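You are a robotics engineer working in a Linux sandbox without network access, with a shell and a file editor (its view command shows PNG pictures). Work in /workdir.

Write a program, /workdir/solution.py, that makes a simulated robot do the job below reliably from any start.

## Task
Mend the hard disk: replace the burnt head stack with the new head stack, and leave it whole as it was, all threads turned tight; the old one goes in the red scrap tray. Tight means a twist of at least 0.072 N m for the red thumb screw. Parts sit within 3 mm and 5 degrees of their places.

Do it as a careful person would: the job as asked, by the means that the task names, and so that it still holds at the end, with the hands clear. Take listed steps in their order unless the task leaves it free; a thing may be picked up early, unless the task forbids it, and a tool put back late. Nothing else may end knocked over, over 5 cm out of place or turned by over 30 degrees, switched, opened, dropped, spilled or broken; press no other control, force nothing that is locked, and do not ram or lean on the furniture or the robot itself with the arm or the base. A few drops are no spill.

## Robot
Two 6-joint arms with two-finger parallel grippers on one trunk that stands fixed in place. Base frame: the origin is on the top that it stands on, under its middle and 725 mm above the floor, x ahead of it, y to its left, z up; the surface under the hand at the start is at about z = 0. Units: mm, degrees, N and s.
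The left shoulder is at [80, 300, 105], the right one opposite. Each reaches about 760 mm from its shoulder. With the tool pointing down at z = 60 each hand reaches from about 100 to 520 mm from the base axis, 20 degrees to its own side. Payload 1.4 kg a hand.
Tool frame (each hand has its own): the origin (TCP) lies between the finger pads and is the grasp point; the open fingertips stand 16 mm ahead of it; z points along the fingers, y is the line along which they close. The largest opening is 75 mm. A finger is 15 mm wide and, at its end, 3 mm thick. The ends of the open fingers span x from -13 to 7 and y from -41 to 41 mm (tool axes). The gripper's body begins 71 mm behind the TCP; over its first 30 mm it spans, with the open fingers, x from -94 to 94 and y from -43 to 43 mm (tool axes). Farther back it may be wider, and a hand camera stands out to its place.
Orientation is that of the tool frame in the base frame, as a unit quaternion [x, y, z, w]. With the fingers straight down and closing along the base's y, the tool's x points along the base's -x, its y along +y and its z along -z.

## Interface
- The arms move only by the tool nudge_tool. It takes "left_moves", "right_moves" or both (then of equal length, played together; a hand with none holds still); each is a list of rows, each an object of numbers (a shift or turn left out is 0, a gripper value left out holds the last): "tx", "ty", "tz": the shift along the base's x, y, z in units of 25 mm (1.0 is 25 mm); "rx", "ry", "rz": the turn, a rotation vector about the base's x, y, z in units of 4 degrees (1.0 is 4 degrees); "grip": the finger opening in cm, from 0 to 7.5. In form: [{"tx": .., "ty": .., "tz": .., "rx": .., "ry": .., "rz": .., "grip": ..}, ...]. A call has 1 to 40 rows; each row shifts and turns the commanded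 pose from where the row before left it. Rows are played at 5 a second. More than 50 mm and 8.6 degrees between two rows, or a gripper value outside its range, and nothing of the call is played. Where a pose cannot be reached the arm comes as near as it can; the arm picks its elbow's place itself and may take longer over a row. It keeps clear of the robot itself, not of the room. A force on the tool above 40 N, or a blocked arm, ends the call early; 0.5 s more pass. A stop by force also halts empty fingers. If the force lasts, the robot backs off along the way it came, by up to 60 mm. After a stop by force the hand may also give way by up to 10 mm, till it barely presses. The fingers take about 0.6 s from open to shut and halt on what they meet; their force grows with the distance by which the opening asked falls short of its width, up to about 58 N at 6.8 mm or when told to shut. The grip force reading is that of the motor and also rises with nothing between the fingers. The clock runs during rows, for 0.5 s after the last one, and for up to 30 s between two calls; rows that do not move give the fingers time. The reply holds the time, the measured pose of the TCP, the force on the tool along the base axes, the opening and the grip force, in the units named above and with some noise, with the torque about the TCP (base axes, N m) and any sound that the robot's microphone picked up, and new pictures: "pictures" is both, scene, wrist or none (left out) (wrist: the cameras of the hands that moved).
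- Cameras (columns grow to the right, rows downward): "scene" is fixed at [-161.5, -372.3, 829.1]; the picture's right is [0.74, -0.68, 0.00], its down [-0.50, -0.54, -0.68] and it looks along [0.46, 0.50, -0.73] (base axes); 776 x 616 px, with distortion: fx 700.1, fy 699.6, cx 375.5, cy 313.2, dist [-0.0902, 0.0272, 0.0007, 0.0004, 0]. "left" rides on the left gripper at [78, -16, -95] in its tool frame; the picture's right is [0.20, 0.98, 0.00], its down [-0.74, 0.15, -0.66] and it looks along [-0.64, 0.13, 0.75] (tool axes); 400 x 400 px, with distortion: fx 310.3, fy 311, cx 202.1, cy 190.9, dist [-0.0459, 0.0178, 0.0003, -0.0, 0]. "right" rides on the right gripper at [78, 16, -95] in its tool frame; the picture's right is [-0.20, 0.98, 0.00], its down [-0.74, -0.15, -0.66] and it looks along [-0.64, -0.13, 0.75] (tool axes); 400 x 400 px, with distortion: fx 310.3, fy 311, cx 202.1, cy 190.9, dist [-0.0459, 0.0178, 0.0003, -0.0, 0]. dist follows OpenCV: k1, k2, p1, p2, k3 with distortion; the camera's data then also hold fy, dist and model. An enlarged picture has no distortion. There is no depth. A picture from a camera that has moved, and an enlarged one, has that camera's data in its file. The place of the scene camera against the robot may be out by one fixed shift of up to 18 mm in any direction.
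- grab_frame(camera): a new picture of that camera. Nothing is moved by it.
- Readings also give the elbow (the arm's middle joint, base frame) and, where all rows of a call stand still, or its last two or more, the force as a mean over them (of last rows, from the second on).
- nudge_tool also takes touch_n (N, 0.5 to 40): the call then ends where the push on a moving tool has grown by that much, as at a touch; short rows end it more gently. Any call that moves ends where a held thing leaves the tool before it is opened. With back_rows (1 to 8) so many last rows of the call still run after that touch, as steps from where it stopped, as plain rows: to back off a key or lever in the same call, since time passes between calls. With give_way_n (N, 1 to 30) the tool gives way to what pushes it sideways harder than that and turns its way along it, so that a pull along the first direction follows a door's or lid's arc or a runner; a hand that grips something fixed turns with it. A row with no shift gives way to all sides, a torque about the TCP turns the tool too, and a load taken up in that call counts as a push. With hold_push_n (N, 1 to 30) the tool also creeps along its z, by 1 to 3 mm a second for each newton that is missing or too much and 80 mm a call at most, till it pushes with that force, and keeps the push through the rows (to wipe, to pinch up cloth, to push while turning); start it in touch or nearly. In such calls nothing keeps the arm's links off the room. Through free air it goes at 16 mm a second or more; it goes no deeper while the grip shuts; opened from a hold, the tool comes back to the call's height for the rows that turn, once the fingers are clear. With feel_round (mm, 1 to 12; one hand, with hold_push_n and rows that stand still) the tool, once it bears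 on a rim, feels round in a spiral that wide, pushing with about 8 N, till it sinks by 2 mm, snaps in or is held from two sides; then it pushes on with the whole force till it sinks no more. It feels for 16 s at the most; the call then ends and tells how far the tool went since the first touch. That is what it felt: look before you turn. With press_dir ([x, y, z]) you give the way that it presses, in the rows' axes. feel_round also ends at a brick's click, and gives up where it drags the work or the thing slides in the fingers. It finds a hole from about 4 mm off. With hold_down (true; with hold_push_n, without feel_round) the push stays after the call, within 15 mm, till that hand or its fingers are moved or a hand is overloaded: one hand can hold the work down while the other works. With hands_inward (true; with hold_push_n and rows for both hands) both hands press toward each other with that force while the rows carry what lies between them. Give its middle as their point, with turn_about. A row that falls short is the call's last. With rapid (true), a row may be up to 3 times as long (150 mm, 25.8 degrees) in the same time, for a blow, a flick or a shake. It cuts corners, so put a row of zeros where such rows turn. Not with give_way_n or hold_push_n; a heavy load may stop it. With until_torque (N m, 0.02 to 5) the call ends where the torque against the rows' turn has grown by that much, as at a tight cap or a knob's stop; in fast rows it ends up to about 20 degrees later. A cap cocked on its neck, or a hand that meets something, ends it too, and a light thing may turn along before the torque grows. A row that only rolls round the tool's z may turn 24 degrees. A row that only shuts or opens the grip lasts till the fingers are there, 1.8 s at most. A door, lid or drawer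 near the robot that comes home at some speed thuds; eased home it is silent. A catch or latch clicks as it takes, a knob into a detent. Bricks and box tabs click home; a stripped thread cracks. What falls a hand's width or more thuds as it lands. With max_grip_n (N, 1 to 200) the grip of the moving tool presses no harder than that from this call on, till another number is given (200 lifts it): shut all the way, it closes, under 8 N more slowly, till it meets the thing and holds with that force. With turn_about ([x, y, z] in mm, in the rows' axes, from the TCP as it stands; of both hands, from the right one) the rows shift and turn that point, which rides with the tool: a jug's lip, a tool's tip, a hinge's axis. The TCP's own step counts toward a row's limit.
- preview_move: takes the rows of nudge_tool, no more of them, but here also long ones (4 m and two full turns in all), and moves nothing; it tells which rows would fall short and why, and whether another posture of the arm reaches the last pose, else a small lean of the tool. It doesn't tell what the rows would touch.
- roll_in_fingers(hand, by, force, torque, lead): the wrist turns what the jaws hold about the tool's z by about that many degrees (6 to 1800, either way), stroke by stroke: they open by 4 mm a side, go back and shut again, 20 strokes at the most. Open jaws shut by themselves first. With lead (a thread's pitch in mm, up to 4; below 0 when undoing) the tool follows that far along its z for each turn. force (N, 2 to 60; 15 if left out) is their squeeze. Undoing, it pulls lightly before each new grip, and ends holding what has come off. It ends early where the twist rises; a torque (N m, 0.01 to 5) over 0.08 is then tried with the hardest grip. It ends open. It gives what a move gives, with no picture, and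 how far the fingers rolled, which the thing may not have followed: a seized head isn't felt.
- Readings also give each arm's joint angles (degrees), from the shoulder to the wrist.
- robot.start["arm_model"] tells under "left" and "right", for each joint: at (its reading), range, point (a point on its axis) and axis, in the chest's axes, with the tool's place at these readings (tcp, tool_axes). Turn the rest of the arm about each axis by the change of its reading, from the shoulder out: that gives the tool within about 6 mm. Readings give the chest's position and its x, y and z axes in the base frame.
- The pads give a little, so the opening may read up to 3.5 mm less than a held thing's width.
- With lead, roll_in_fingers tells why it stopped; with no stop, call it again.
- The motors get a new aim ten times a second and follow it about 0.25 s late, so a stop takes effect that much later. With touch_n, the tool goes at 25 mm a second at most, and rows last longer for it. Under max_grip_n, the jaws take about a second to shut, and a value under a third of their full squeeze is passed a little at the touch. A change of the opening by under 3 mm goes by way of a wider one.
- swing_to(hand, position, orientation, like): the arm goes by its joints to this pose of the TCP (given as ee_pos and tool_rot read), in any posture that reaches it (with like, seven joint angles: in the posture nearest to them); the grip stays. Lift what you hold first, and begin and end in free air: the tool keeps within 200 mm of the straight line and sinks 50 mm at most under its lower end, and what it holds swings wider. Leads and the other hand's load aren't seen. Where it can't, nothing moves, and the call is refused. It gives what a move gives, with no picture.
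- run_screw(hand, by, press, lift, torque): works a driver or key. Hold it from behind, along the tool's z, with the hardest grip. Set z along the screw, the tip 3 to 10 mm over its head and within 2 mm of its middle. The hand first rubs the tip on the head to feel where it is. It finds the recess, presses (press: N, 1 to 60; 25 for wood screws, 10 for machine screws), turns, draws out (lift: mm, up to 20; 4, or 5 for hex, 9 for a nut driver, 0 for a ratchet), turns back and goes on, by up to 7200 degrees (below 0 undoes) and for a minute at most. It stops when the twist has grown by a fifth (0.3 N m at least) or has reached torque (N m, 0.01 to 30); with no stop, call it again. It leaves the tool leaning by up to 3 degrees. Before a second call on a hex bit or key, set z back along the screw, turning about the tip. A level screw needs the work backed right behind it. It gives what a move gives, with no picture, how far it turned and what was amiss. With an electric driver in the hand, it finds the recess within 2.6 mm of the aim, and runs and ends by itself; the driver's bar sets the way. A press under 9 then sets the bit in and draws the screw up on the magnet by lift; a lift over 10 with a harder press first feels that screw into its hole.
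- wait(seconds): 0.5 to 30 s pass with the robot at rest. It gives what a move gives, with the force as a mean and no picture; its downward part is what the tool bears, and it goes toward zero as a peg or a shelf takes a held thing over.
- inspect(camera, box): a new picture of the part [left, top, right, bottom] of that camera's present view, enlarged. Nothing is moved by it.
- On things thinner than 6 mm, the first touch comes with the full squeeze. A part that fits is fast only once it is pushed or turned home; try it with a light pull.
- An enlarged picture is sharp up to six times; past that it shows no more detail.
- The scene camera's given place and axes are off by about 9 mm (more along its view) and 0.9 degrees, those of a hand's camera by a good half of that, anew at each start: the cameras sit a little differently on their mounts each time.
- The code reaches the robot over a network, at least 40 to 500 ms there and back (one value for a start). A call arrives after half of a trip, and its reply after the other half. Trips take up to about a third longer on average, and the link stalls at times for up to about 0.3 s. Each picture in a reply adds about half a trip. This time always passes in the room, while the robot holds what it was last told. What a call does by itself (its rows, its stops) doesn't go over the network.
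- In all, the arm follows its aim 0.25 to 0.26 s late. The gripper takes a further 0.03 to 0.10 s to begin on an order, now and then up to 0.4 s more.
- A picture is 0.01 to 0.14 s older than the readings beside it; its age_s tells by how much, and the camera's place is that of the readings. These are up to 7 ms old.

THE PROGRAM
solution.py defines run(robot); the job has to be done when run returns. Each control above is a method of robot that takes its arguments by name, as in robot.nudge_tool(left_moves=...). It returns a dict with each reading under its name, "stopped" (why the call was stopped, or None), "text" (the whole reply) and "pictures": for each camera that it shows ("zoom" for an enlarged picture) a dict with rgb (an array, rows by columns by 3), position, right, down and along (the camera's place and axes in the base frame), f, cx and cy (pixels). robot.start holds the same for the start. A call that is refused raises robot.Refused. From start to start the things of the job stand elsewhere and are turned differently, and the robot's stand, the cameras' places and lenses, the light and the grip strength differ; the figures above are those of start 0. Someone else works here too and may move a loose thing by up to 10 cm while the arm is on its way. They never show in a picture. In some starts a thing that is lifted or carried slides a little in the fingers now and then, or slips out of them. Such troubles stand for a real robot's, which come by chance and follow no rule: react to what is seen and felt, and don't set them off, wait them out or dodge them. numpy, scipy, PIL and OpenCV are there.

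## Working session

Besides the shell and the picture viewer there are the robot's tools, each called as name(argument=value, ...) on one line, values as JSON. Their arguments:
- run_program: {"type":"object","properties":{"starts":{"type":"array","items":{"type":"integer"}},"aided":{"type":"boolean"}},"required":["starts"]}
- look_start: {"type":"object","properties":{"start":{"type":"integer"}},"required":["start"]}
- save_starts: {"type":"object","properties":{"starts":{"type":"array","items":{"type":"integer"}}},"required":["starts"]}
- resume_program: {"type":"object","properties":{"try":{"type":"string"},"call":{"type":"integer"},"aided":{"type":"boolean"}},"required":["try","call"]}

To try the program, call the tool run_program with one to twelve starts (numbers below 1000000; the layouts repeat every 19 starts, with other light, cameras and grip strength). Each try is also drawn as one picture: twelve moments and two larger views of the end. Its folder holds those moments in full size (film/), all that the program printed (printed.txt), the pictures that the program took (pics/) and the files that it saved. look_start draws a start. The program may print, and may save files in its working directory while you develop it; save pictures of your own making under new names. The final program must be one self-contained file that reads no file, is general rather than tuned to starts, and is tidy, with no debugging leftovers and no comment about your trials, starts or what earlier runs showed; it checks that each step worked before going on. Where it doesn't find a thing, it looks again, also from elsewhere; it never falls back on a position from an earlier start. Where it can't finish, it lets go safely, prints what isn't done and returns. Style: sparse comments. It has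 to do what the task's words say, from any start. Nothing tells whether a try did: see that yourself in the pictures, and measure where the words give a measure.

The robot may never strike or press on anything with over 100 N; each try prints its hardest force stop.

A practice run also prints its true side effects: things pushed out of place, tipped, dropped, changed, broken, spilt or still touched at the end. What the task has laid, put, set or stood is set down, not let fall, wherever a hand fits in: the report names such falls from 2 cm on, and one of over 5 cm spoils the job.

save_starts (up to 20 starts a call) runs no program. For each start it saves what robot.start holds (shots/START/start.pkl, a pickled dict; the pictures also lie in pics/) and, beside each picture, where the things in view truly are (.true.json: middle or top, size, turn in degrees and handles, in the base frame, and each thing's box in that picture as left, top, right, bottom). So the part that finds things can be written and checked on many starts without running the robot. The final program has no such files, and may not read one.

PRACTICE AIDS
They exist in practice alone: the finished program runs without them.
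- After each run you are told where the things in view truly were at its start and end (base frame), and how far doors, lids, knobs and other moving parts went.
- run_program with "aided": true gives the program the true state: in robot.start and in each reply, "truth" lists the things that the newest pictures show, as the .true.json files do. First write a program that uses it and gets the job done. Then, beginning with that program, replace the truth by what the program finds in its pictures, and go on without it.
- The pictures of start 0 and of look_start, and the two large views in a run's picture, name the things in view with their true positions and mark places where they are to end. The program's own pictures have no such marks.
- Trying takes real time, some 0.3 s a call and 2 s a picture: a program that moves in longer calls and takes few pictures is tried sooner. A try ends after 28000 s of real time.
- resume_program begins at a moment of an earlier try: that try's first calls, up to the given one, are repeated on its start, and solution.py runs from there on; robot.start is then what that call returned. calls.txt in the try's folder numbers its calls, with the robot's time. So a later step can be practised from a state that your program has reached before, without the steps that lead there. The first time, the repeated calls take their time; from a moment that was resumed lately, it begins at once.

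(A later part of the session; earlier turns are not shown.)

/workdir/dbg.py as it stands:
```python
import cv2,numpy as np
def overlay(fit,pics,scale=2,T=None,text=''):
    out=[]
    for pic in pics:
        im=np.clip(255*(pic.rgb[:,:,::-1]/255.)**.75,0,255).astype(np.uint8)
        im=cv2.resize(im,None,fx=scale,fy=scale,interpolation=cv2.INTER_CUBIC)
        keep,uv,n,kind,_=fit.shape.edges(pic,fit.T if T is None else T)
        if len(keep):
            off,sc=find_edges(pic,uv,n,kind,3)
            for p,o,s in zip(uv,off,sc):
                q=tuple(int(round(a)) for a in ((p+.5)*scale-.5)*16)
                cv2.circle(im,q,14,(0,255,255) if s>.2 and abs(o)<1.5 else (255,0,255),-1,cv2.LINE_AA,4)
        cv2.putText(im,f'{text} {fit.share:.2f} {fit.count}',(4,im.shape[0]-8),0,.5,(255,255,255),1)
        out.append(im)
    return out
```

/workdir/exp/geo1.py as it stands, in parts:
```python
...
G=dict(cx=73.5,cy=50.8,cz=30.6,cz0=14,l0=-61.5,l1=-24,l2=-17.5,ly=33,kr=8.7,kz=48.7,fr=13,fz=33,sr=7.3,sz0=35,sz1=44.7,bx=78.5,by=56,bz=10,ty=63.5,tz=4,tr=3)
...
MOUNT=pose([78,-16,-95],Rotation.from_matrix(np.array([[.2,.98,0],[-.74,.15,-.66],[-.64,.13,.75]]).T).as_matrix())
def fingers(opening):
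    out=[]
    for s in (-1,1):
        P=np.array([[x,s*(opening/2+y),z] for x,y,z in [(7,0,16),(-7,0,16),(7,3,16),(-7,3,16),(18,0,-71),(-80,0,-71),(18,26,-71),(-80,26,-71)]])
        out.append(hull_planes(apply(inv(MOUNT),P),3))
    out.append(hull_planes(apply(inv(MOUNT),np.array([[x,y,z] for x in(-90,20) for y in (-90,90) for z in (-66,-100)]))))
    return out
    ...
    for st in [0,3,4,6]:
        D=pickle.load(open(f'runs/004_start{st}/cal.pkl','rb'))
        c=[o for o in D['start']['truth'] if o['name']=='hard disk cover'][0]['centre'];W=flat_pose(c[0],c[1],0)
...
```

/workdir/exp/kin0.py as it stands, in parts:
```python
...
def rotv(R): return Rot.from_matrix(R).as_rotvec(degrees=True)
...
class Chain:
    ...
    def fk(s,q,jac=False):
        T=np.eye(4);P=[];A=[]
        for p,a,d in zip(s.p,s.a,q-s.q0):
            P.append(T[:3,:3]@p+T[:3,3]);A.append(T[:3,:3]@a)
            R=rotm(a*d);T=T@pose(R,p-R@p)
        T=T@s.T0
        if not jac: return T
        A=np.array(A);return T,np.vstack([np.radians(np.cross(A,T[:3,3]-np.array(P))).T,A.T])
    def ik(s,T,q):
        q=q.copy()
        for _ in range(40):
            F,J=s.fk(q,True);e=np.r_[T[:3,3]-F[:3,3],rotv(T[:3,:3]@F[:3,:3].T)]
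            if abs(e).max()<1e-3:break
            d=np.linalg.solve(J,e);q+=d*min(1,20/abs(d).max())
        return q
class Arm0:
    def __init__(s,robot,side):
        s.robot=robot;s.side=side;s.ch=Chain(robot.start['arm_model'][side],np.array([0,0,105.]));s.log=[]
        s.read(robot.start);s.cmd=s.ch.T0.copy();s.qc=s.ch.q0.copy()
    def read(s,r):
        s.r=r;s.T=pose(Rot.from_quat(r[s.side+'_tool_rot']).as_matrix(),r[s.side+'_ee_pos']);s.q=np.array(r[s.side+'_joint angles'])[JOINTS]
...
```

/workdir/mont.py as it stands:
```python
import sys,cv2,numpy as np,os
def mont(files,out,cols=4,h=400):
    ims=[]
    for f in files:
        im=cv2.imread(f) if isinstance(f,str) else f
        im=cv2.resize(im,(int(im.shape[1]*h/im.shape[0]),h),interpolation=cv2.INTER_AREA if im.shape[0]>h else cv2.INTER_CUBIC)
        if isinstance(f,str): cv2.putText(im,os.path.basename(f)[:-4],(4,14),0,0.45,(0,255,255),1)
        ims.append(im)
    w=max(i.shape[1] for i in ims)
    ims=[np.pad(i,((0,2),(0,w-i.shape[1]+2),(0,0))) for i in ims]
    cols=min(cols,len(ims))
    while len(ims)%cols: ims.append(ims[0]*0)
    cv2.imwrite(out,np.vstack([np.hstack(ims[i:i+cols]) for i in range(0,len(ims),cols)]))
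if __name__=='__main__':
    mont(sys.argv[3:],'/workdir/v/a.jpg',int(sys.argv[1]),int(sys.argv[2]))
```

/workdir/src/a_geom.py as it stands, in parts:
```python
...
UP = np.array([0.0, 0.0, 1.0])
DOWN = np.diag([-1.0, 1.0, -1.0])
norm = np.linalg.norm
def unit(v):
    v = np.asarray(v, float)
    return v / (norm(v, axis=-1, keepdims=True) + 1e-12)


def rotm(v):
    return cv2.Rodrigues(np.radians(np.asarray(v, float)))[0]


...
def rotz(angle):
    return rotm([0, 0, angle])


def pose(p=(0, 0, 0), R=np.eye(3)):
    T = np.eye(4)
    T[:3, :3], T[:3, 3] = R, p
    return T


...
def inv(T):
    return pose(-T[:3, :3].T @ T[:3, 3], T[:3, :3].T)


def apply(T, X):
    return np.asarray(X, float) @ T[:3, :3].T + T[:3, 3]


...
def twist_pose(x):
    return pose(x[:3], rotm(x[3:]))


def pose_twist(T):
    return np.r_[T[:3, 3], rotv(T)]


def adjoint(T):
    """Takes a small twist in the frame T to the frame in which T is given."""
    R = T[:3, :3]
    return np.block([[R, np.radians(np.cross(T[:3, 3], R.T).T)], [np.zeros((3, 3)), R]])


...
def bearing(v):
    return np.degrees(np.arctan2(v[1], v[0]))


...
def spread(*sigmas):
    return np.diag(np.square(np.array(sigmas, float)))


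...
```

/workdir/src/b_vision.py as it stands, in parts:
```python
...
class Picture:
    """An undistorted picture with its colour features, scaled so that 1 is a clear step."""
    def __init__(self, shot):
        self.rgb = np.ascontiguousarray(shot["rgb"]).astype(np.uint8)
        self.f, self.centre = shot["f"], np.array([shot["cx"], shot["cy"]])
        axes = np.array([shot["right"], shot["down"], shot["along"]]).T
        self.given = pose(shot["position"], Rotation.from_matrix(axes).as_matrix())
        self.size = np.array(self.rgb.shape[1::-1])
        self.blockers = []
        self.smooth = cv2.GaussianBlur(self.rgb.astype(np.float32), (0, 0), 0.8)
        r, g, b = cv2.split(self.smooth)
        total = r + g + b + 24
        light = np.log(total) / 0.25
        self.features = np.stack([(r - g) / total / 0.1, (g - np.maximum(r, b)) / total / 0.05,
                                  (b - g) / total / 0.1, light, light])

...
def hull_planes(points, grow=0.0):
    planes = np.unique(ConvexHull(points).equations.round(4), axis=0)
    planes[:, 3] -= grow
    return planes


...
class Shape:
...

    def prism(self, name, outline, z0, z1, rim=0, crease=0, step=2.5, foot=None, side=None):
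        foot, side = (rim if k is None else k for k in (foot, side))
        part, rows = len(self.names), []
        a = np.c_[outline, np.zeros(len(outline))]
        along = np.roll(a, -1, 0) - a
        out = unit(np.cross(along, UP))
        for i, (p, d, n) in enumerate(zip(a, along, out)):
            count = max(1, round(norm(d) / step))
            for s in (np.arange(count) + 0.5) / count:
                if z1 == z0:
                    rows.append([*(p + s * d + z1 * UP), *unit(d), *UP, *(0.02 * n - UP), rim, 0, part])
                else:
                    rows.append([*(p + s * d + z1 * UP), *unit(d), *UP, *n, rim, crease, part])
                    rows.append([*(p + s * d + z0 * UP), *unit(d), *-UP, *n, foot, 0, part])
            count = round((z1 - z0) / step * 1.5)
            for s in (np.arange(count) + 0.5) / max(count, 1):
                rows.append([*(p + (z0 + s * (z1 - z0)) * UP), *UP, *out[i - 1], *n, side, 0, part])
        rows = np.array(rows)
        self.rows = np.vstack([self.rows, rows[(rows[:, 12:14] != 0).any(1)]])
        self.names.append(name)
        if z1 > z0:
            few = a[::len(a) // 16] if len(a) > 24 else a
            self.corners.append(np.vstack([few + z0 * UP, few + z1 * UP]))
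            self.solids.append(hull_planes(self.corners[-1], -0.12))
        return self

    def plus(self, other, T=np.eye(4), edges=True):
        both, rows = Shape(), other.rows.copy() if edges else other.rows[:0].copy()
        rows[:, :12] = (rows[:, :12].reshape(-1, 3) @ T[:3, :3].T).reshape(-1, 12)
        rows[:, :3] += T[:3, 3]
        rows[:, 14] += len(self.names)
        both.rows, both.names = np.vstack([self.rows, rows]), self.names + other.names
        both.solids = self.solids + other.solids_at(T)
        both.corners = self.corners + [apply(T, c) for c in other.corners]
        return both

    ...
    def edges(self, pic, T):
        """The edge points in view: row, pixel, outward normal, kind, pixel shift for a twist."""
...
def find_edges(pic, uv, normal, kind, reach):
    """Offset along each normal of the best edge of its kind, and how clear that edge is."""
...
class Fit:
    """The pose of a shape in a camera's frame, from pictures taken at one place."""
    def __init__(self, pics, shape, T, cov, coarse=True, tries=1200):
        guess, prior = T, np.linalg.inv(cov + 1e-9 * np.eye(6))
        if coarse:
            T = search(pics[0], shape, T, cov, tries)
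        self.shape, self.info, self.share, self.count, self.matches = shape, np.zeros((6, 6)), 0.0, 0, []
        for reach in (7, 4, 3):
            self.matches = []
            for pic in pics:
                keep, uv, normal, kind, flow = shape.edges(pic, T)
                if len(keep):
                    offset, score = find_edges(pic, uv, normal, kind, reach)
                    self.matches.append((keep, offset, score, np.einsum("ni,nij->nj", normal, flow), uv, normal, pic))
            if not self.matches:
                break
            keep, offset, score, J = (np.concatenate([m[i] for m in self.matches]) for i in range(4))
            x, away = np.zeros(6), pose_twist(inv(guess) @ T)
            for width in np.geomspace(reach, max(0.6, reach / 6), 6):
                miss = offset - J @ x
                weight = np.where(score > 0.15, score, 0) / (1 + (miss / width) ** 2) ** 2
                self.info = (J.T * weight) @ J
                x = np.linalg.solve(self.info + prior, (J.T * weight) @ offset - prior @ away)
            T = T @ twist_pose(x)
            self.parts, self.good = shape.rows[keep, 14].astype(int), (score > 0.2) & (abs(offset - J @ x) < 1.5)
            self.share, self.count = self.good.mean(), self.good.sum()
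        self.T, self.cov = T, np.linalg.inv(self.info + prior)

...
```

View /workdir/v/a.jpg

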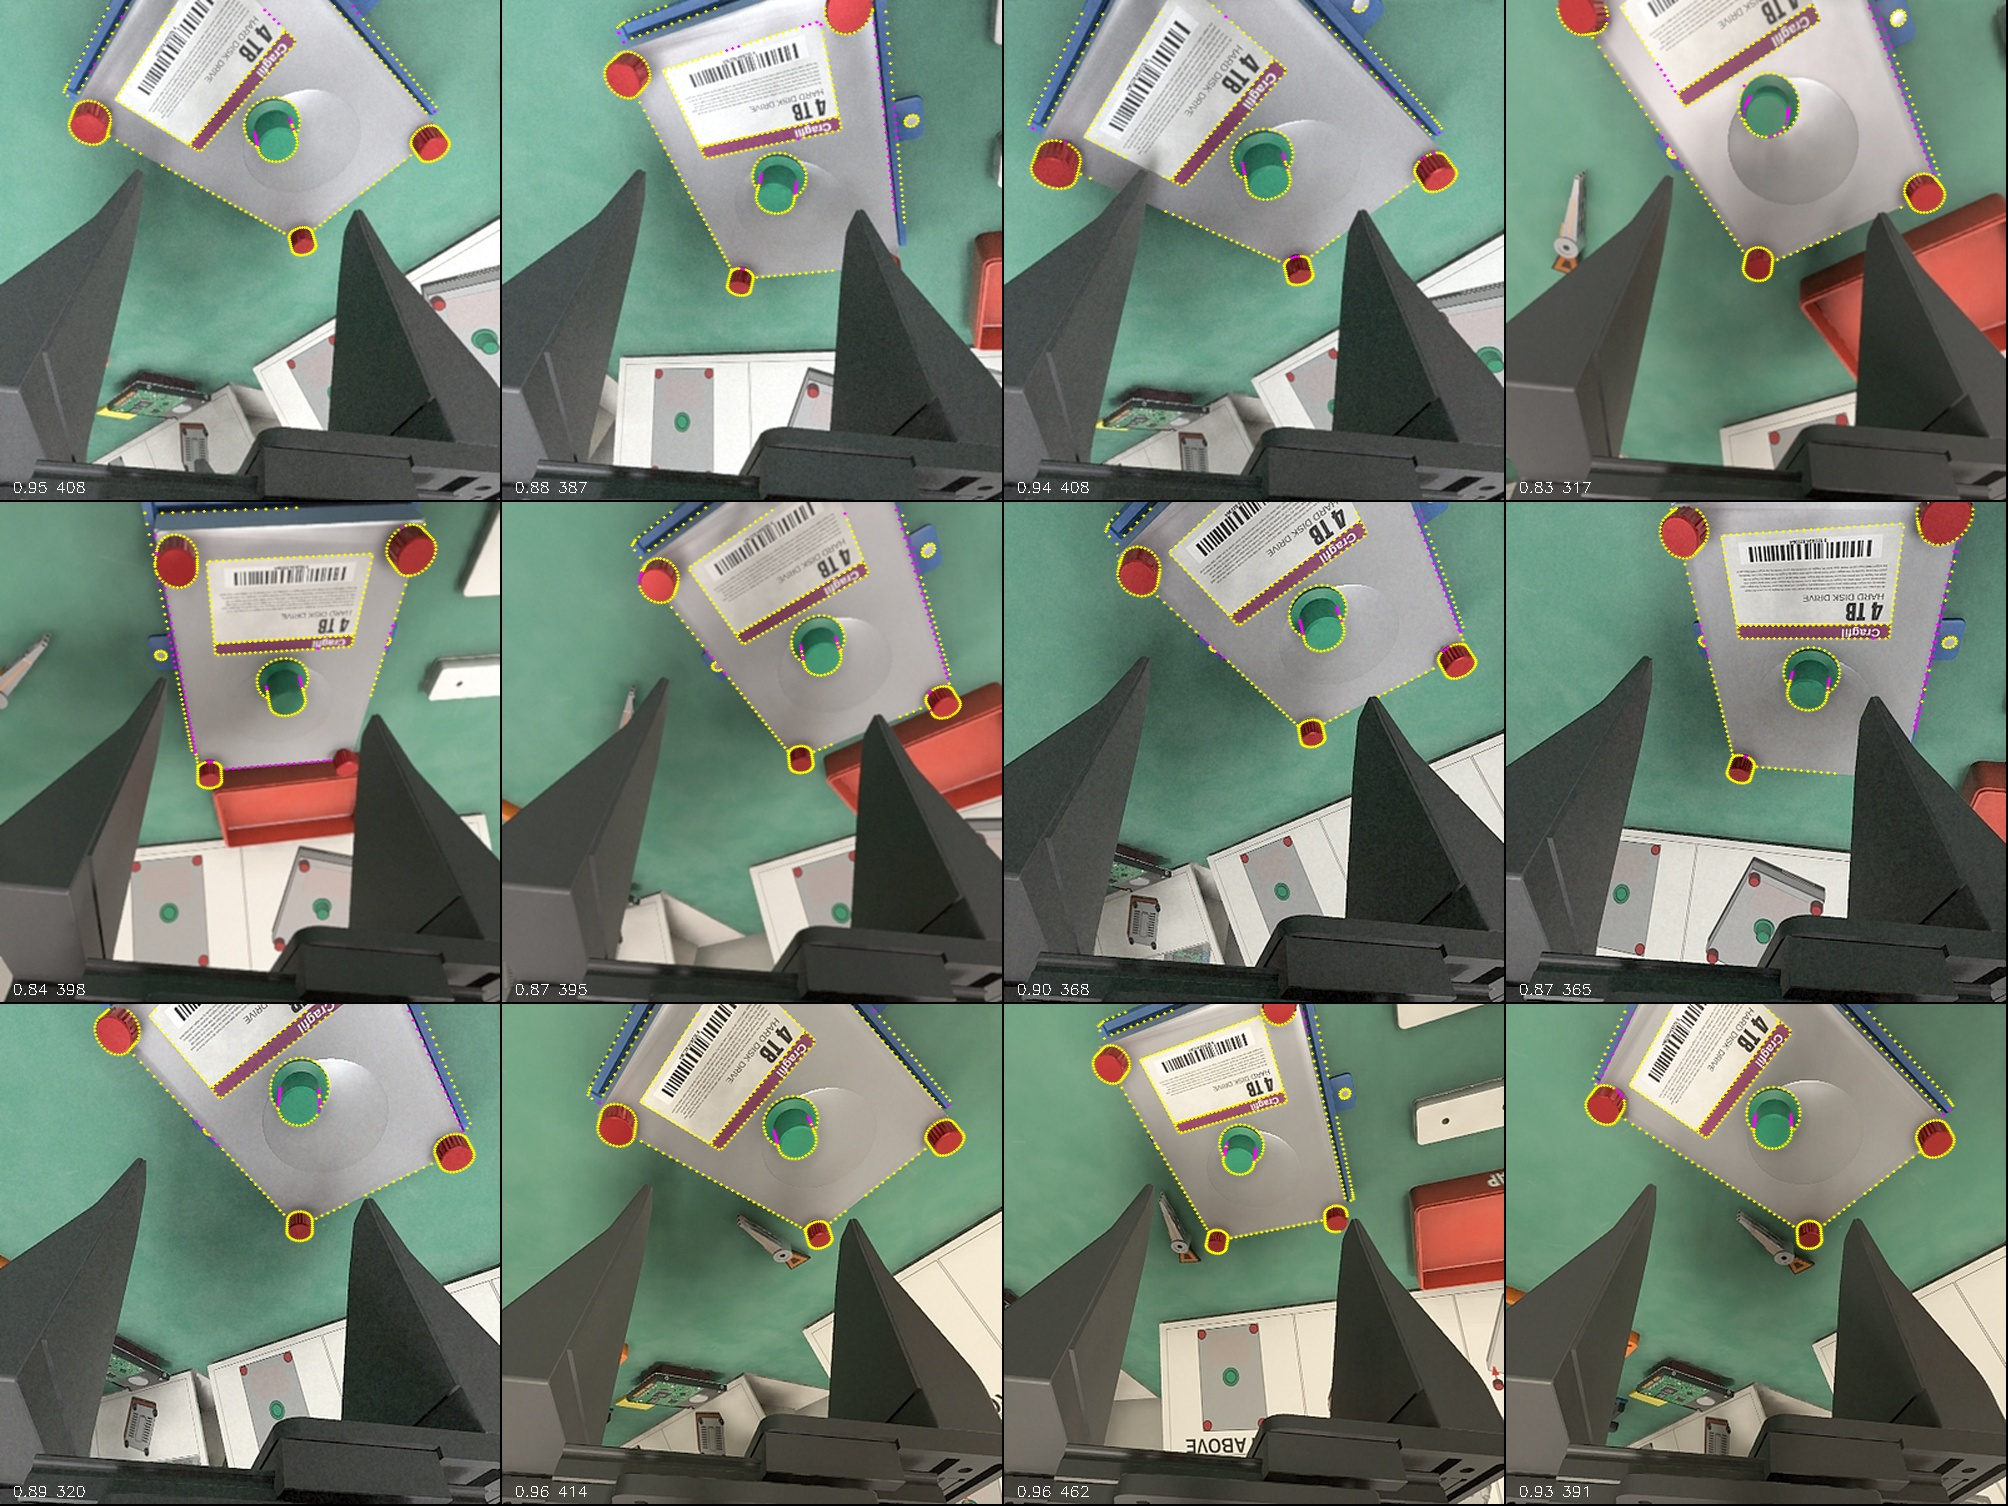

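```bash
cd /workdir; cat >> dbg.py <<'EOF'
def bundle(build,G,views,free=None,iters=4,intr=False,sig=1.0):
    """views: dicts with pics, T, optional group/arg. Refines G in place."""
    free=free or list(G);groups=sorted({v.get('group',0) for v in views});n=len(free);N=n+3*len(groups)
    tot=np.zeros((len(groups),3))
    for it in range(iters):
        cache={}
        H=np.diag(np.r_[np.full(n,1/sig**2),np.full(N-n,.01 if intr else 1e9)]);b=np.zeros(N);rs=[]
        for v in views:
            key=v.get('arg',())
            if key not in cache:
                sh=build(G,*key);dX=[]
                for k in free:
                    for e in (1e-4,-1e-4):
                        o=build({**G,k:G[k]+e},*key)
                        if o.rows.shape==sh.rows.shape:break
                    dX.append((o.rows[:,:3]-sh.rows[:,:3])/e)
                cache[key]=sh,np.stack(dX,-1)
            sh,dX=cache[key]
            f=Fit(v['pics'],sh,v['T'],v.get('cov',spread(3,3,3,2,2,2)),coarse=False);v['fit']=f
            if not v.get('fixed'): v['T']=f.T
            A=np.zeros((6+N,6+N));c=np.zeros(6+N)
            for pic in v['pics']:
                keep,uv,nr,kind,flow=sh.edges(pic,f.T)
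                if not len(keep):continue
                off,sc=find_edges(pic,uv,nr,kind,4);J=np.zeros((len(keep),6+N));J[:,:6]=np.einsum('ni,nij->nj',nr,flow)
                J[:,6:6+n]=np.einsum('ni,nik->nk',J[:,:3],dX[keep]);g=6+n+3*groups.index(v.get('group',0))
                J[:,g]=(nr*(uv-pic.centre)).sum(1)/100;J[:,g+1:g+3]=nr*pic.f/310
                w=np.where(sc>.2,sc,0)/(1+(off/(2.5 if it<iters-2 else 1.))**2)**2;A+=(J.T*w)@J;c+=(J.T*w)@off;rs+=list(off[sc>.2])
            K=A[6:,:6]@np.linalg.inv(A[:6,:6]+np.linalg.inv(v.get('cov',spread(3,3,3,2,2,2))));H+=A[6:,6:]-K@A[:6,6:];b+=c[6:]-K@c[:6]
        x=np.linalg.solve(H,b)
        for k,d in zip(free,x):G[k]=G[k]+d
        tot+=x[n:].reshape(-1,3)
        for v in views:
            d=x[n:].reshape(-1,3)[groups.index(v.get('group',0))]
            for pic in v['pics']: pic.centre=pic.centre+d[1:]*pic.f/310;pic.f*=1+d[0]/100
    print('median px',np.median(np.abs(rs)).round(3));s=np.sqrt(np.diag(np.linalg.inv(H)))
    print(', '.join(f'{k}={G[k]:.2f}'+(f'(±{e:.1f})' if e>.15 else '') for k,e in zip(free,s)))
    if intr:print(tot,s[n:])
EOF
cat > exp/geo2.py <<'EOF'
exec(open('exp/geo1.py').read().split("if __name__")[0])
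res=pickle.load(open('exp/geo1.pkl','rb'));views=[]
for st in res:
    for r in res[st]:
        p=Picture(r['shot']);p.blockers=fingers(75);views.append(dict(pics=[p],T=r['T'],group=st,r=r))
bundle(closed,G,views,iters=5)
for v in views: v['r']['T']=v['T'];v['r']['info']=v['fit'].info
pickle.dump(res,open('exp/geo2.pkl','wb'))
bundle(closed,G,views,iters=4,intr=True)
for v in views: v['r']['T']=v['T'];v['r']['info']=v['fit'].info
pickle.dump(res,open('exp/geo3.pkl','wb'))
EOF
time python3 exp/geo2.py
```

```text
median px 0.106
cx=73.28, cy=50.59, cz=30.68(±0.2), cz0=13.16(±0.2), l0=-62.05, l1=-24.57, l2=-18.08, ly=33.05, kr=9.00, kz=47.74(±0.2), fr=12.96, fz=32.47(±0.2), sr=7.26, sz0=34.32(±0.2), sz1=43.55(±0.2), bx=78.90, by=56.15, bz=11.02(±0.2), ty=63.36, tz=3.67(±0.2), tr=2.94
median px 0.104
cx=73.29, cy=50.59, cz=30.76(±0.2), cz0=13.14(±0.2), l0=-62.06, l1=-24.55, l2=-18.06, ly=33.06, kr=9.00, kz=47.85(±0.2), fr=12.95, fz=32.60(±0.2), sr=7.26, sz0=34.42(±0.2), sz1=43.63(±0.2), bx=78.92, by=56.15, bz=11.06(±0.2), ty=63.36, tz=3.77(±0.2), tr=2.94
[[-0.14 -0.57 -0.76]
 [ 0.31 -0.61  0.13]
 [ 0.24 -0.66 -0.29]
 [ 0.01 -0.49 -1.  ]] [0.17 0.22 0.47 0.19 0.23 0.48 0.19 0.23 0.5  0.17 0.21 0.45]
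real	0m36.795s
user	0m32.856s
sys	0m1.319s
```

```bash
cd /workdir; sed -i 's/np.array(\[shot\["cx"\], shot\["cy"\]\])$/np.array([shot["cx"], shot["cy"]]) - 0.5/' src/b_vision.py; grep -n 'shot\["cx"\]' src/b_vision.py; python3 - <<'EOF'
s=open('exp/geo2.py').read().split("bundle(closed,G,views,iters=4,intr=True)")[0]
exec(s)
EOF
cat > exp/kin1.py <<'EOF'
exec(open('exp/geo1.py').read().split("if __name__")[0])
import kin0
from scipy.optimize import least_squares
res=pickle.load(open('exp/geo2.pkl','rb'))
for st in res:
    D=pickle.load(open(f'runs/004_start{st}/cal.pkl','rb'));ch=kin0.Chain(D['start']['arm_model']['left'],np.array([0,0,105.]))
    Ms=[inv(r['log']['T'])@Picture(r['shot']).given for r in res[st]]
    M=MOUNT@twist_pose(np.mean([pose_twist(inv(MOUNT)@m) for m in Ms],0))
    if st==0:print('mount',repr(M[:3,3]),repr(rotv(M)))
    data=[]
    for r in res[st]:
        Tr=Picture(r['shot']).given@inv(M);q=ch.ik(Tr,r['log']['q']);F,J=ch.fk(q,True)
        com=F[:3,:3]@[-40,0,-110]
        tau=-(np.degrees(J[2])+np.cross(J[3:].T,com)[:,2])/100
        data.append((q,tau,np.sign(r['log']['qc']-q),r['W']@inv(r['T']),r))
    def model(x,d):
        q,tau,s,C,r=d
        return twist_pose(x[24:30])@ch.fk(q+x[:6]+x[12:18]*tau+x[18:24]*s+x[30:36]*np.tanh(tau/.03))@M@twist_pose(x[6:12])
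    def resid(x,sig,raw=False):
        out=[]
        for d in data:
            r=d[4];e=pose_twist(inv(r['T'])@inv(model(x,d))@r['W'])
            out.append(e if raw else np.linalg.cholesky(np.linalg.inv(np.linalg.inv(r['info'])*.2+spread(.1,.1,.1,.03,.03,.03))).T@e)
        return np.array(out) if raw else np.r_[np.ravel(out),x/sig]
    print('start',st)
    for name,on in [('offs',[1,1,0,0,0,0]),('+grav',[1,1,1,0,0,0]),('+dir',[1,1,1,1,0,0]),('+sgn',[1,1,1,0,0,1]),('+base',[1,1,1,0,1,0]),('all',[1,1,1,1,1,1])]:
        sig=np.r_[[3]*6,3,3,3,.5,.5,.5,[2]*6,[1]*6,3,3,3,1,1,1,[1]*6]*np.repeat(np.array(on)+1e-4,6)
        s=least_squares(resid,np.zeros(36),args=(sig,),x_scale=sig,max_nfev=6);x=s.x
        print(name,'rms',resid(x,sig,True).std(0))
        if name in('+grav','all'): print('   ',*[x[i*6:i*6+6] for i in range(6) if on[i]])
EOF
time python3 exp/kin1.py
```

```text
12:        self.f, self.centre = shot["f"], np.array([shot["cx"], shot["cy"]]) - 0.5
median px 0.104
cx=73.29, cy=50.59, cz=30.79(±0.2), cz0=13.19(±0.2), l0=-62.06, l1=-24.56, l2=-18.06, ly=33.06, kr=8.99, kz=47.88(±0.2), fr=12.95, fz=32.62(±0.2), sr=7.26, sz0=34.45(±0.2), sz1=43.66(±0.2), bx=78.92, by=56.15, bz=11.10(±0.2), ty=63.37, tz=3.78(±0.2), tr=2.94
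mount array([ 77.92, -16.22, -95.79]) array([-34.34, -27.97,  74.65])
start 0
offs rms [0.67 0.78 0.63 0.21 0.21 0.19]
+grav rms [0.53 0.54 0.59 0.22 0.18 0.17]
    [ 0.19  2.25  0.97  0.78  0.79 -3.82] [ 0.67 -2.1   1.47 -0.17 -0.15 -0.04] [ 0.   -0.36 -0.6   1.98 -0.3  15.22]
+dir rms [0.44 0.47 0.56 0.2  0.13 0.12]
+sgn rms [0.52 0.54 0.6  0.22 0.18 0.17]
+base rms [0.42 0.41 0.31 0.14 0.12 0.14]
all rms [0.24 0.29 0.18 0.11 0.08 0.06]
    [-0.76 -0.33  1.    0.74 -0.23 -3.79] [ 1.55 -0.97  0.73 -0.14 -0.23 -0.18] [-0.    0.27 -0.23  0.92  1.2   0.04] [-0.11 -0.05 -0.01 -0.06 -0.06 -0.05] [ 1.79 -0.88 -5.32  0.27 -1.44 -0.99] [ 0.   -0.04  0.11  0.04  0.01  0.31]
start 3
offs rms [0.56 0.59 0.61 0.19 0.21 0.19]
+grav rms [0.45 0.56 0.22 0.19 0.15 0.18]
    [ 0.63 -2.03  1.75 -1.05  0.94  2.77] [-5.74 -1.35 -2.14  0.01 -0.23  0.16] [-0.    0.36 -0.3   1.51  2.3   6.66]
+dir rms [0.23 0.22 0.19 0.21 0.11 0.05]
+sgn rms [0.44 0.56 0.21 0.18 0.14 0.18]
+base rms [0.44 0.55 0.18 0.17 0.15 0.18]
all rms [0.19 0.17 0.13 0.16 0.11 0.04]
    [ 0.77 -0.54  0.19 -0.59  0.9   2.59] [-5.51 -0.93 -3.23 -0.04 -0.3   0.09] [-0.    0.18 -0.12  1.3   0.86  0.03] [-0.18 -0.05 -0.03 -0.07 -0.08 -0.06] [-0.46  0.91 -2.73 -0.06 -0.29  0.29] [ 0.   -0.06  0.02 -0.04  0.06  0.03]
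start 4
offs rms [0.93 0.66 0.77 0.33 0.24 0.19]
+grav rms [0.74 0.72 0.46 0.42 0.17 0.18]
    [ 1.87 -2.64  5.76 -3.45  0.27 -1.45] [-1.36  3.53  6.57  0.13  0.06  0.17] [ 0.    0.28 -1.37  1.9   3.02  5.94]
+dir rms [0.64 0.58 0.47 0.45 0.14 0.11]
+sgn rms [0.74 0.7  0.45 0.42 0.17 0.17]
+base rms [0.48 0.46 0.23 0.12 0.11 0.17]
all rms [0.28 0.27 0.18 0.09 0.07 0.07]
    [ 1.07  0.49  0.58 -2.87 -0.66 -3.37] [-1.57  5.82  3.95  0.21 -0.04  0.17] [-0.    0.2  -0.23  0.4  -0.03  0.05] [-0.12 -0.03 -0.01 -0.03 -0.07 -0.07] [-3.15 -4.58 -4.29 -0.25 -1.63  1.32] [-0.    0.05  0.06  0.02  0.12  0.08]
start 6
offs rms [0.44 0.57 0.61 0.22 0.23 0.21]
+grav rms [0.45 0.49 0.41 0.22 0.19 0.17]
    [ 1.33 -0.27  3.74 -1.44  2.11  2.89] [ 0.5  -1.09 -8.57  0.62  0.08 -0.04] [-0.    0.05 -1.2   2.33  1.12 14.49]
+dir rms [0.45 0.46 0.42 0.24 0.16 0.13]
+sgn rms [0.45 0.49 0.42 0.22 0.19 0.16]
+base rms [0.34 0.36 0.25 0.12 0.1  0.14]
all rms [0.26 0.26 0.18 0.07 0.09 0.08]
    [ 0.51 -0.55  0.67 -1.09  1.14  1.74] [ 0.63 -0.97 -8.27  0.73  0.02 -0.06] [ 0.    0.27 -0.21  1.14  0.89  0.06] [-0.09 -0.04 -0.   -0.06 -0.02 -0.04] [-1.04 -1.64 -3.6   0.2  -1.14  0.41] [-0.   -0.06  0.07  0.03  0.1   0.25]
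real	0m59.502s
user	0m56.858s
sys	0m0.568s
```

```bash
cd /workdir; python3 - <<'EOF'
s=open('src/b_vision.py').read()
a=s.index("    def prism(");b=s.index("    def plus(")
s=s[:a]+'''    def prism(self, name, outline, z0, z1, rim=0, crease=0, step=2.5, foot=None, side=None, top=None):
        """rim, foot and side tell the outline's kind of edge there, crease that of the top's near edges."""
        foot, side = (rim if k is None else k for k in (foot, side))
        part, rows = len(self.names), []
        low = np.c_[outline, np.full(len(outline), z0)]
        high = np.c_[outline if top is None else top, np.full(len(outline), z1)]
        rise = unit(high - low) if z1 > z0 else np.tile(UP, (len(low), 1))
        out = unit(np.cross(np.roll(low, -1, 0) - low, rise))
        loops = [(high, UP, out, rim, crease), (low, -UP, out, foot, 0)] if z1 > z0 else [(high, UP, 0.02 * out - UP, rim, 0)]
        for loop, cap, sides, kind, inner in loops:
            for p, d, n in zip(loop, np.roll(loop, -1, 0) - loop, sides):
                count = max(1, round(norm(d) / step))
                rows += [[*(p + (k + 0.5) / count * d), *unit(d), *cap, *n, kind, inner, part] for k in range(count)]
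        count = round((z1 - z0) / step * 1.5)
        for i, (p, d) in enumerate(zip(low, high - low)):
            rows += [[*(p + (k + 0.5) / count * d), *rise[i], *out[i - 1], *out[i], side, 0, part] for k in range(count)]
        rows = np.array(rows)
        self.rows = np.vstack([self.rows, rows[(rows[:, 12:14] != 0).any(1)]])
        self.names.append(name)
        if z1 > z0:
            every = max(1, len(low) // 16)
            self.corners.append(np.vstack([low[::every], high[::every]]))
            self.solids.append(hull_planes(self.corners[-1], -0.12))
        return self

'''+s[b:]
open('src/b_vision.py','w').write(s)
EOF
cat > src/d_arm.py <<'EOF'
# ---------------------------------------------------------------- arms

JOINTS = [0, 1, 3, 4, 5, 6]
SHOULDER, ROLL = 1, 5
FRICTION = np.array([0.55, 1.3, 0.95, 0.75, 0.85, 0.8])  # degrees by which a joint trails its aim
LAG = np.array([0, 0, 0, 0.45, 0.45, 0.45])  # rows by which the wrist trails the big joints
STIFFNESS = np.radians([80, 80, 80, 10, 10, 10]) * 1000  # N mm per degree


class Failure(Exception):
    pass


class Stopped(Failure):
    pass


class Kinematics:
    """The arm's chain, with a Kalman filter on how the true tool pose differs from the readings."""

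    OFFSET, SAG, SLACK, BASE, TIP, LOCAL = (slice(6 * i, 6 * i + 6) for i in range(6))
    LOCAL_COV = spread(0.5, 0.5, 0.5, 0.15, 0.15, 0.15)

    def __init__(self, model, chest):
        self.q0 = np.array(model["at"])[JOINTS]
        self.points = apply(chest, np.array(model["point"])[JOINTS])
        self.axes = unit(np.array(model["axis"])[JOINTS]) @ chest[:3, :3].T
        self.low, self.high = np.array(model["range"])[JOINTS].T
        self.home = chest @ pose(model["tcp"], Rotation.from_matrix(np.array(model["tool_axes"]).T).as_matrix())
        self.x = np.r_[np.zeros(6), 0, 0.2, 0, 0.8, 0.6, 0, -0.12, -0.04, 0, -0.05, -0.05, -0.05, np.zeros(18)]
        self.cov = spread(1, 1, 1, 2, 2, 3, 0, 0.3, 0.4, 1, 1, 0, *[0.04] * 6,
                          10, 10, 4, 1, 1, 1.5, 1, 1, 1, 0.4, 0.4, 0.4, *np.sqrt(np.diag(self.LOCAL_COV)))
        self.slack = np.zeros(6)

    def read(self, q):
        """The pose as the robot reads it, and its change for a degree of each joint."""
        T, points, axes = np.eye(4), [], []
        for p, a, turn in zip(self.points, self.axes, q - self.q0):
            points.append(T[:3, :3] @ p + T[:3, 3])
            axes.append(T[:3, :3] @ a)
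            R = rotm(a * turn)
            T = T @ pose(p - R @ p, R)
        T, axes = T @ self.home, np.array(axes)
        return T, np.vstack([np.radians(np.cross(axes, T[:3, 3] - points)).T, axes.T])

    def errors(self, q):
        T, J = self.read(q)
        load = -(np.degrees(J[2]) + np.cross(J[3:].T, T[:3, :3] @ [-40, 0, -110])[:, 2]) / 100
        return self.x[self.OFFSET] + self.x[self.SAG] * load + self.x[self.SLACK] * self.slack, load

    def true(self, q):
        T, J = self.read(q + self.errors(q)[0])
        return twist_pose(self.x[self.BASE]) @ T @ twist_pose(self.x[self.TIP] + self.x[self.LOCAL]), J

    def solve(self, goal, q, chain=None):
        for _ in range(30):
            T, J = (chain or self.true)(q)
            miss = np.r_[goal[:3, 3] - T[:3, 3], rotv(goal @ inv(T))]
            step = np.linalg.lstsq(J, miss, rcond=1e-4)[0]
            q = q + step * min(1, 25 / (abs(step).max() + 1e-9))
            if abs(miss).max() < 0.1:
                return q
        return None

    def allows(self, q, margin=2.0):
        return q is not None and (q > self.low + margin).all() and (q < self.high - margin).all()

    def travel(self, dq):
        self.slack = np.clip(self.slack + np.sign(dq) * (abs(dq) - 0.03).clip(0) / 0.12, -1, 1)
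        keep = np.exp(-norm(dq) / 40)
        self.x[self.LOCAL] *= keep
        self.cov[self.LOCAL] *= keep
        self.cov[:, self.LOCAL] *= keep
        self.cov[self.LOCAL, self.LOCAL] += (1 - keep ** 2) * self.LOCAL_COV

    def sensitivity(self, q):
        """The tool's twist, in its own frame, for each of the filter's numbers."""
        T, J = self.true(q)
        J = np.vstack([T[:3, :3].T @ J[:3], T[:3, :3].T @ J[3:]])
        return np.hstack([J, J * self.errors(q)[1], J * self.slack, adjoint(inv(T)), np.eye(6), np.eye(6)])

    def learn(self, q, seen, place, noise):
        """A thing known to be at `place` was seen at `seen` in the tool's frame."""
        before = self.x.copy()
        self.cov[self.LOCAL, self.LOCAL] += 0.1 * self.LOCAL_COV
        for _ in range(3):
            H = adjoint(inv(seen)) @ self.sensitivity(q)
            miss = pose_twist(inv(self.true(q)[0] @ seen) @ place)
            gain = self.cov @ H.T @ np.linalg.inv(H @ self.cov @ H.T + noise)
            self.x = before + gain @ (miss + H @ (self.x - before))
        self.cov = self.cov - gain @ H @ self.cov
        self.cov = (self.cov + self.cov.T) / 2


class Arm:
    """Steers one arm by its joints, aiming past each joint's friction."""

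    def __init__(self, robot, side):
        start = robot.start
        self.robot, self.side = robot, side
        self.kin = Kinematics(start["arm_model"][side], pose(start["chest position"], np.array(start["chest axes"]).T))
        self.q, self.aim = self.kin.q0.copy(), self.kin.q0.copy()
        self.lead = np.array([-FRICTION, FRICTION])
        self.take(start)
        self.mount = inv(self.kin.home) @ Picture(start["pictures"][side]).given
        self.foot = self.kin.points[0]

    @property
    def tool(self):
        return self.kin.true(self.q)[0]

    @property
    def camera(self):
        return self.tool @ self.mount

    def take(self, reply, via=()):
        self.reply, self.opening = reply, reply[self.side + "_opening"]
        q = np.array(reply[self.side + "_joint angles"])[JOINTS]
        T, J = self.kin.read(q)
        J = J[:3]
        q += J.T @ np.linalg.solve(J @ J.T + 9 * np.eye(3), reply[self.side + "_ee_pos"] - T[:3, 3])
        for step in np.diff([self.q, *via, q], axis=0):
            self.kin.travel(step)
        self.q = q

    def rows(self, aims):
        poses = [self.kin.read(q)[0] for q in (self.aim, *aims)]
        steps = [np.r_[(b[:3, 3] - a[:3, 3]) / 25, rotv(b @ inv(a)) / 4] for a, b in zip(poses, poses[1:])]
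        return [dict(zip(("tx", "ty", "tz", "rx", "ry", "rz"), s.round(5).tolist())) for s in steps]

    def play(self, aims, via=(), grip=None, **options):
        rows = self.rows(aims)
        if any(norm([r["rx"], r["ry"], r["rz"]]) > 2.1 or norm([r["tx"], r["ty"], r["tz"]]) > 1.95 for r in rows):
            options["rapid"] = True
        if grip is not None:
            rows[0]["grip"] = grip / 10
        reply = self.robot.nudge_tool(**{self.side + "_moves": rows}, **options)
        self.aim = aims[-1]
        self.take(reply, via)

    def follow(self, path, hold=2, **options):
        """Runs through joint angles, one set a row, and leaves each joint at rest within its friction."""
        aims, last, lean = [], self.q, self.aim - self.q
        middle = self.lead.mean(0)
        for q in path:
            step = q - last
            lean = np.where(abs(step) > 0.02, np.where(step > 0, self.lead[1], self.lead[0]), lean)
            aims.append(q + lean + LAG * step)
            last = q
        self.play(aims + [last + lean] * hold + [last + middle], path[:-2], **options)
        return lean - middle

    def line(self, goal, speed=25.0, turn=7.0, q=None):
        q = self.q if q is None else q
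        start = self.kin.true(q)[0]
        shift, spin = goal[:3, 3] - start[:3, 3], rotv(goal @ inv(start))
        count = int(max(norm(shift) / speed, norm(spin) / turn)) + 1
        path = []
        for s in np.r_[np.arange(1, count), count - 0.3, count] / count:
            q = self.kin.solve(pose(start[:3, 3] + s * shift, rotm(s * spin) @ start[:3, :3]), q)
            path.append(q)
        return path

    def grip(self, width, force=None):
        options = {} if force is None else {"max_grip_n": force}
        self.take(self.robot.nudge_tool(**{self.side + "_moves": [{"grip": width / 10}]}, **options))


EOF
cat src/a_geom.py src/b_vision.py src/d_arm.py > solution.py; cat >> solution.py <<'EOF'
import pickle
np.set_printoptions(precision=2,suppress=True,linewidth=200)
def run(robot):
    f=open('log.txt','w')
    def log(*a): print(*a,file=f,flush=True)
    a=Arm(robot,'left');b=Arm(robot,'right');rng=np.random.default_rng(0);L=[];pics=[]
    for arm,p in ((a,[250,400,90]),(b,[200,-170,90])):
        T=pose(p,rotz(bearing(np.array(p)-arm.foot))@DOWN)
        r=robot.swing_to(hand=arm.side,position=p,orientation=Rotation.from_matrix(T[:3,:3]).as_quat().tolist());arm.take(r);arm.aim=arm.kin.solve(T,arm.q,arm.kin.read)
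        log(r['text'][:300],arm.q-arm.aim)
        for g in [75,45,20,8]:
            arm.grip(g)
            for box in ([[0,0,400,400],[70,30,330,290]] if g==75 else [[120,80,280,240]]):
                pics.append((arm.side,arm.opening,arm.mount,robot.inspect(camera=arm.side,box=box)['pictures']['zoom']))
    b.follow(b.line(pose([300,-330,100],DOWN)))
    for p in ([280,30,90],[250,200,80],[370,-30,85]):
        T=pose(p,rotz(bearing(np.array(p)-a.foot))@DOWN)
        path=a.line(T);a.follow(path);log('go',a.q-path[-1])
        for i in range(36):
            d=rng.choice([.06,.12,.2,.3,.5,1,2],6)*np.sign(path[-1]-a.q+rng.normal(size=6)*1.5);q0=a.q;hold=i%3
            a.follow([q0+d],hold);L.append((p,hold,d,a.q-q0,a.reply['clock']))
    pickle.dump(dict(L=L,pics=pics),open('cal.pkl','wb'))
EOF
```

```text
(no output)
```

run_program(starts=[0,4,12])

```text
start 0: the program crashed; ended at 109 s after 95 calls; force stops 0; side effects: none; picture: runs/007_start0/film.png
truly, at the start (base frame, mm): new head stack middle [102.0, 44.0, 7.0], turned 82.0 degrees; hard disk cover middle [260.0, 0.0, 32.0], turned -90.0 degrees; red thumb screw middle [194.0, 44.0, 34.0], turned -90.0 degrees; red thumb screw middle [326.0, 43.0, 34.0], turned -90.0 degrees; red thumb screw middle [194.0, -43.0, 34.0], turned -90.0 degrees; red thumb screw middle [326.0, -44.0, 34.0], turned -90.0 degrees; red scrap tray top [395.0, 160.0, 4.0], turned -90.0 degrees; slim laptop drive middle [415.0, -350.0, 23.0], turned -90.0 degrees; red scrap tray middle [395.0, 160.0, 12.0], turned -90.0 degrees; yellow shock pad middle [410.0, -445.0, 3.0], turned -96.0 degrees; orange sealing frame middle [252.0, -355.0, 7.0], turned -88.0 degrees; screw holder middle [290.0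, 165.0, 6.0], turned -90.0 degrees; head stack stand middle [208.0, 165.0, 12.0], turned -90.0 degrees; rugged case shell middle [260.0, -520.0, 23.0], turned -90.0 degrees; portable drive leaflet middle [584.0, -520.0, 133.0], turned -90.0 degrees; hard disk leaflet middle [573.0, -45.0, 133.0], turned -89.0 degrees
truly, at the end (base frame, mm): new head stack middle [102.0, 44.0, 7.0], turned 82.0 degrees; hard disk cover middle [260.0, 0.0, 32.0], turned -90.0 degrees; red thumb screw middle [194.0, 44.0, 34.0], turned -90.0 degrees; red thumb screw middle [326.0, 43.0, 34.0], turned -90.0 degrees; red thumb screw middle [194.0, -43.0, 34.0], turned -90.0 degrees; red thumb screw middle [326.0, -44.0, 34.0], turned -90.0 degrees; red scrap tray top [395.0, 160.0, 4.0], turned -90.0 degrees; head stack stand middle [208.0, 165.0, 12.0], turned -90.0 degrees; screw holder middle [290.0, 165.0, 6.0], turned -90.0 degrees; orange sealing frame middle [252.0, -355.0, 7.0], turned -88.0 degrees; slim laptop drive middle [415.0, -350.0, 23.0], turned -90.0 degrees; red scrap tray middle [395.0, 160.0, 12.0], turned -90.0 degrees; yellow shock pad middle [410.0, -445.0, 3.0], turned -96.0 degrees; hard disk body middle [260.0, 0.0, 17.0], turned -90.0 degrees; rugged case shell middle [260.0, -520.0, 23.0], turned -90.0 degrees; bridge board middle [390.0, -520.0, 8.0], turned -85.0 degrees
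Traceback (most recent call last):
  File "solution.py", line 496, in run
    path=a.line(T);a.follow(path);log('go',a.q-path[-1])
  File "solution.py", line 470, in line
    q = self.kin.solve(pose(start[:3, 3] + s * shift, rotm(s * spin) @ start[:3, :3]), q)
  File "solution.py", line 367, in solve
    T, J = (chain or self.true)(q)
           ~~~~~~~~~~~~~~~~~~~~^^^
  File "solution.py", line 362, in true
    T, J = self.read(q + self.errors(q)[0])
                         ~~~~~~~~~~~^^^
  File "solution.py", line 357, in errors
    T, J = self.read(q)
           ~~~~~~~~~^^^
  File "solution.py", line 348, in read
    for p, a, turn in zip(self.points, self.axes, q - self.q0):
                                                  ~~^~~~~~~~~
TypeError: unsupported operand type(s) for -: 'NoneType' and 'float'

start 4: the program crashed; ended at 112 s after 95 calls; force stops 0; side effects: none; picture: runs/007_start4/film.png
truly, at the start (base frame, mm): new head stack middle [121.0, 87.0, 7.0], turned -134.0 degrees; hard disk cover middle [310.0, 50.0, 32.0], turned -90.0 degrees; red thumb screw middle [244.0, 94.0, 34.0], turned -90.0 degrees; red thumb screw middle [376.0, 93.0, 34.0], turned -90.0 degrees; red thumb screw middle [244.0, 7.0, 34.0], turned -90.0 degrees; red thumb screw middle [376.0, 6.0, 34.0], turned -90.0 degrees; red scrap tray top [445.0, 210.0, 4.0], turned -90.0 degrees; slim laptop drive middle [465.0, -300.0, 23.0], turned -90.0 degrees; red scrap tray middle [445.0, 210.0, 12.0], turned -90.0 degrees; screw holder middle [340.0, 215.0, 6.0], turned -90.0 degrees; orange sealing frame middle [302.0, -305.0, 7.0], turned -88.0 degrees; yellow shock pad middle [460.0, -395.0, 3.0], turned -96.0 degrees; head stack stand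 middle [258.0, 215.0, 12.0], turned -90.0 degrees; bridge board middle [440.0, -470.0, 8.0], turned -85.0 degrees; rugged case shell middle [310.0, -470.0, 23.0], turned -90.0 degrees; hard disk body middle [310.0, 50.0, 17.0], turned -90.0 degrees
truly, at the end (base frame, mm): new head stack middle [121.0, 87.0, 7.0], turned -134.0 degrees; hard disk cover middle [310.0, 50.0, 32.0], turned -90.0 degrees; red thumb screw middle [244.0, 94.0, 34.0], turned -90.0 degrees; red thumb screw middle [376.0, 93.0, 34.0], turned -90.0 degrees; red thumb screw middle [244.0, 7.0, 34.0], turned -90.0 degrees; red thumb screw middle [376.0, 6.0, 34.0], turned -90.0 degrees; red scrap tray top [445.0, 210.0, 4.0], turned -90.0 degrees; head stack stand middle [258.0, 215.0, 12.0], turned -90.0 degrees; orange sealing frame middle [302.0, -305.0, 7.0], turned -88.0 degrees; screw holder middle [340.0, 215.0, 6.0], turned -90.0 degrees; rugged case shell middle [310.0, -470.0, 23.0], turned -90.0 degrees; hard disk body middle [310.0, 50.0, 17.0], turned -90.0 degrees; slim laptop drive middle [465.0, -300.0, 23.0], turned -90.0 degrees; drive rest middle [465.0, -300.0, 9.0], turned -90.0 degrees; yellow shock pad middle [460.0, -395.0, 3.0], turned -96.0 degrees; bridge board middle [440.0, -470.0, 8.0], turned -85.0 degrees
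Traceback (most recent call last):
  File "solution.py", line 496, in run
    path=a.line(T);a.follow(path);log('go',a.q-path[-1])
  File "solution.py", line 470, in line
    q = self.kin.solve(pose(start[:3, 3] + s * shift, rotm(s * spin) @ start[:3, :3]), q)
  File "solution.py", line 367, in solve
    T, J = (chain or self.true)(q)
           ~~~~~~~~~~~~~~~~~~~~^^^
  File "solution.py", line 362, in true
    T, J = self.read(q + self.errors(q)[0])
                         ~~~~~~~~~~~^^^
  File "solution.py", line 357, in errors
    T, J = self.read(q)
           ~~~~~~~~~^^^
  File "solution.py", line 348, in read
    for p, a, turn in zip(self.points, self.axes, q - self.q0):
                                                  ~~^~~~~~~~~
TypeError: unsupported operand type(s) for -: 'NoneType' and 'float'

start 12: the program crashed; ended at 129 s after 95 calls; force stops 0; side effects: none; picture: runs/007_start12/film.png
truly, at the start (base frame, mm): new head stack middle [345.0, -75.0, 7.0], turned 109.0 degrees; hard disk cover middle [260.0, 50.0, 32.0], turned -90.0 degrees; red thumb screw middle [194.0, 94.0, 34.0], turned -90.0 degrees; red thumb screw middle [326.0, 93.0, 34.0], turned -90.0 degrees; red thumb screw middle [194.0, 7.0, 34.0], turned -90.0 degrees; red thumb screw middle [326.0, 6.0, 34.0], turned -90.0 degrees; red scrap tray top [395.0, 210.0, 4.0], turned -90.0 degrees; slim laptop drive middle [415.0, -300.0, 23.0], turned -90.0 degrees; red scrap tray middle [395.0, 210.0, 12.0], turned -90.0 degrees; yellow shock pad middle [410.0, -395.0, 3.0], turned -96.0 degrees; screw holder middle [290.0, 215.0, 6.0], turned -90.0 degrees; orange sealing frame middle [252.0, -305.0, 7.0], turned -88.0 degrees; bridge board middle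 [390.0, -470.0, 8.0], turned -85.0 degrees; head stack stand middle [208.0, 215.0, 12.0], turned -90.0 degrees; rugged case shell middle [260.0, -470.0, 23.0], turned -90.0 degrees; portable drive leaflet middle [584.0, -470.0, 133.0], turned -90.0 degrees
truly, at the end (base frame, mm): new head stack middle [345.0, -75.0, 7.0], turned 109.0 degrees; hard disk cover middle [260.0, 50.0, 32.0], turned -90.0 degrees; red thumb screw middle [194.0, 94.0, 34.0], turned -90.0 degrees; red thumb screw middle [326.0, 93.0, 34.0], turned -90.0 degrees; red thumb screw middle [194.0, 7.0, 34.0], turned -90.0 degrees; red thumb screw middle [326.0, 6.0, 34.0], turned -90.0 degrees; red scrap tray top [395.0, 210.0, 4.0], turned -90.0 degrees; head stack stand middle [208.0, 215.0, 12.0], turned -90.0 degrees; screw holder middle [290.0, 215.0, 6.0], turned -90.0 degrees; orange sealing frame middle [252.0, -305.0, 7.0], turned -88.0 degrees; slim laptop drive middle [415.0, -300.0, 23.0], turned -90.0 degrees; hard disk body middle [260.0, 50.0, 17.0], turned -90.0 degrees; yellow shock pad middle [410.0, -395.0, 3.0], turned -96.0 degrees; rugged case shell middle [260.0, -470.0, 23.0], turned -90.0 degrees; red scrap tray middle [395.0, 210.0, 12.0], turned -90.0 degrees; bridge board middle [390.0, -470.0, 8.0], turned -85.0 degrees
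Traceback (most recent call last):
  File "solution.py", line 496, in run
    path=a.line(T);a.follow(path);log('go',a.q-path[-1])
  File "solution.py", line 470, in line
    q = self.kin.solve(pose(start[:3, 3] + s * shift, rotm(s * spin) @ start[:3, :3]), q)
  File "solution.py", line 367, in solve
    T, J = (chain or self.true)(q)
           ~~~~~~~~~~~~~~~~~~~~^^^
  File "solution.py", line 362, in true
    T, J = self.read(q + self.errors(q)[0])
                         ~~~~~~~~~~~^^^
  File "solution.py", line 357, in errors
    T, J = self.read(q)
           ~~~~~~~~~^^^
  File "solution.py", line 348, in read
    for p, a, turn in zip(self.points, self.axes, q - self.q0):
                                                  ~~^~~~~~~~~
TypeError: unsupported operand type(s) for -: 'NoneType' and 'float'
```

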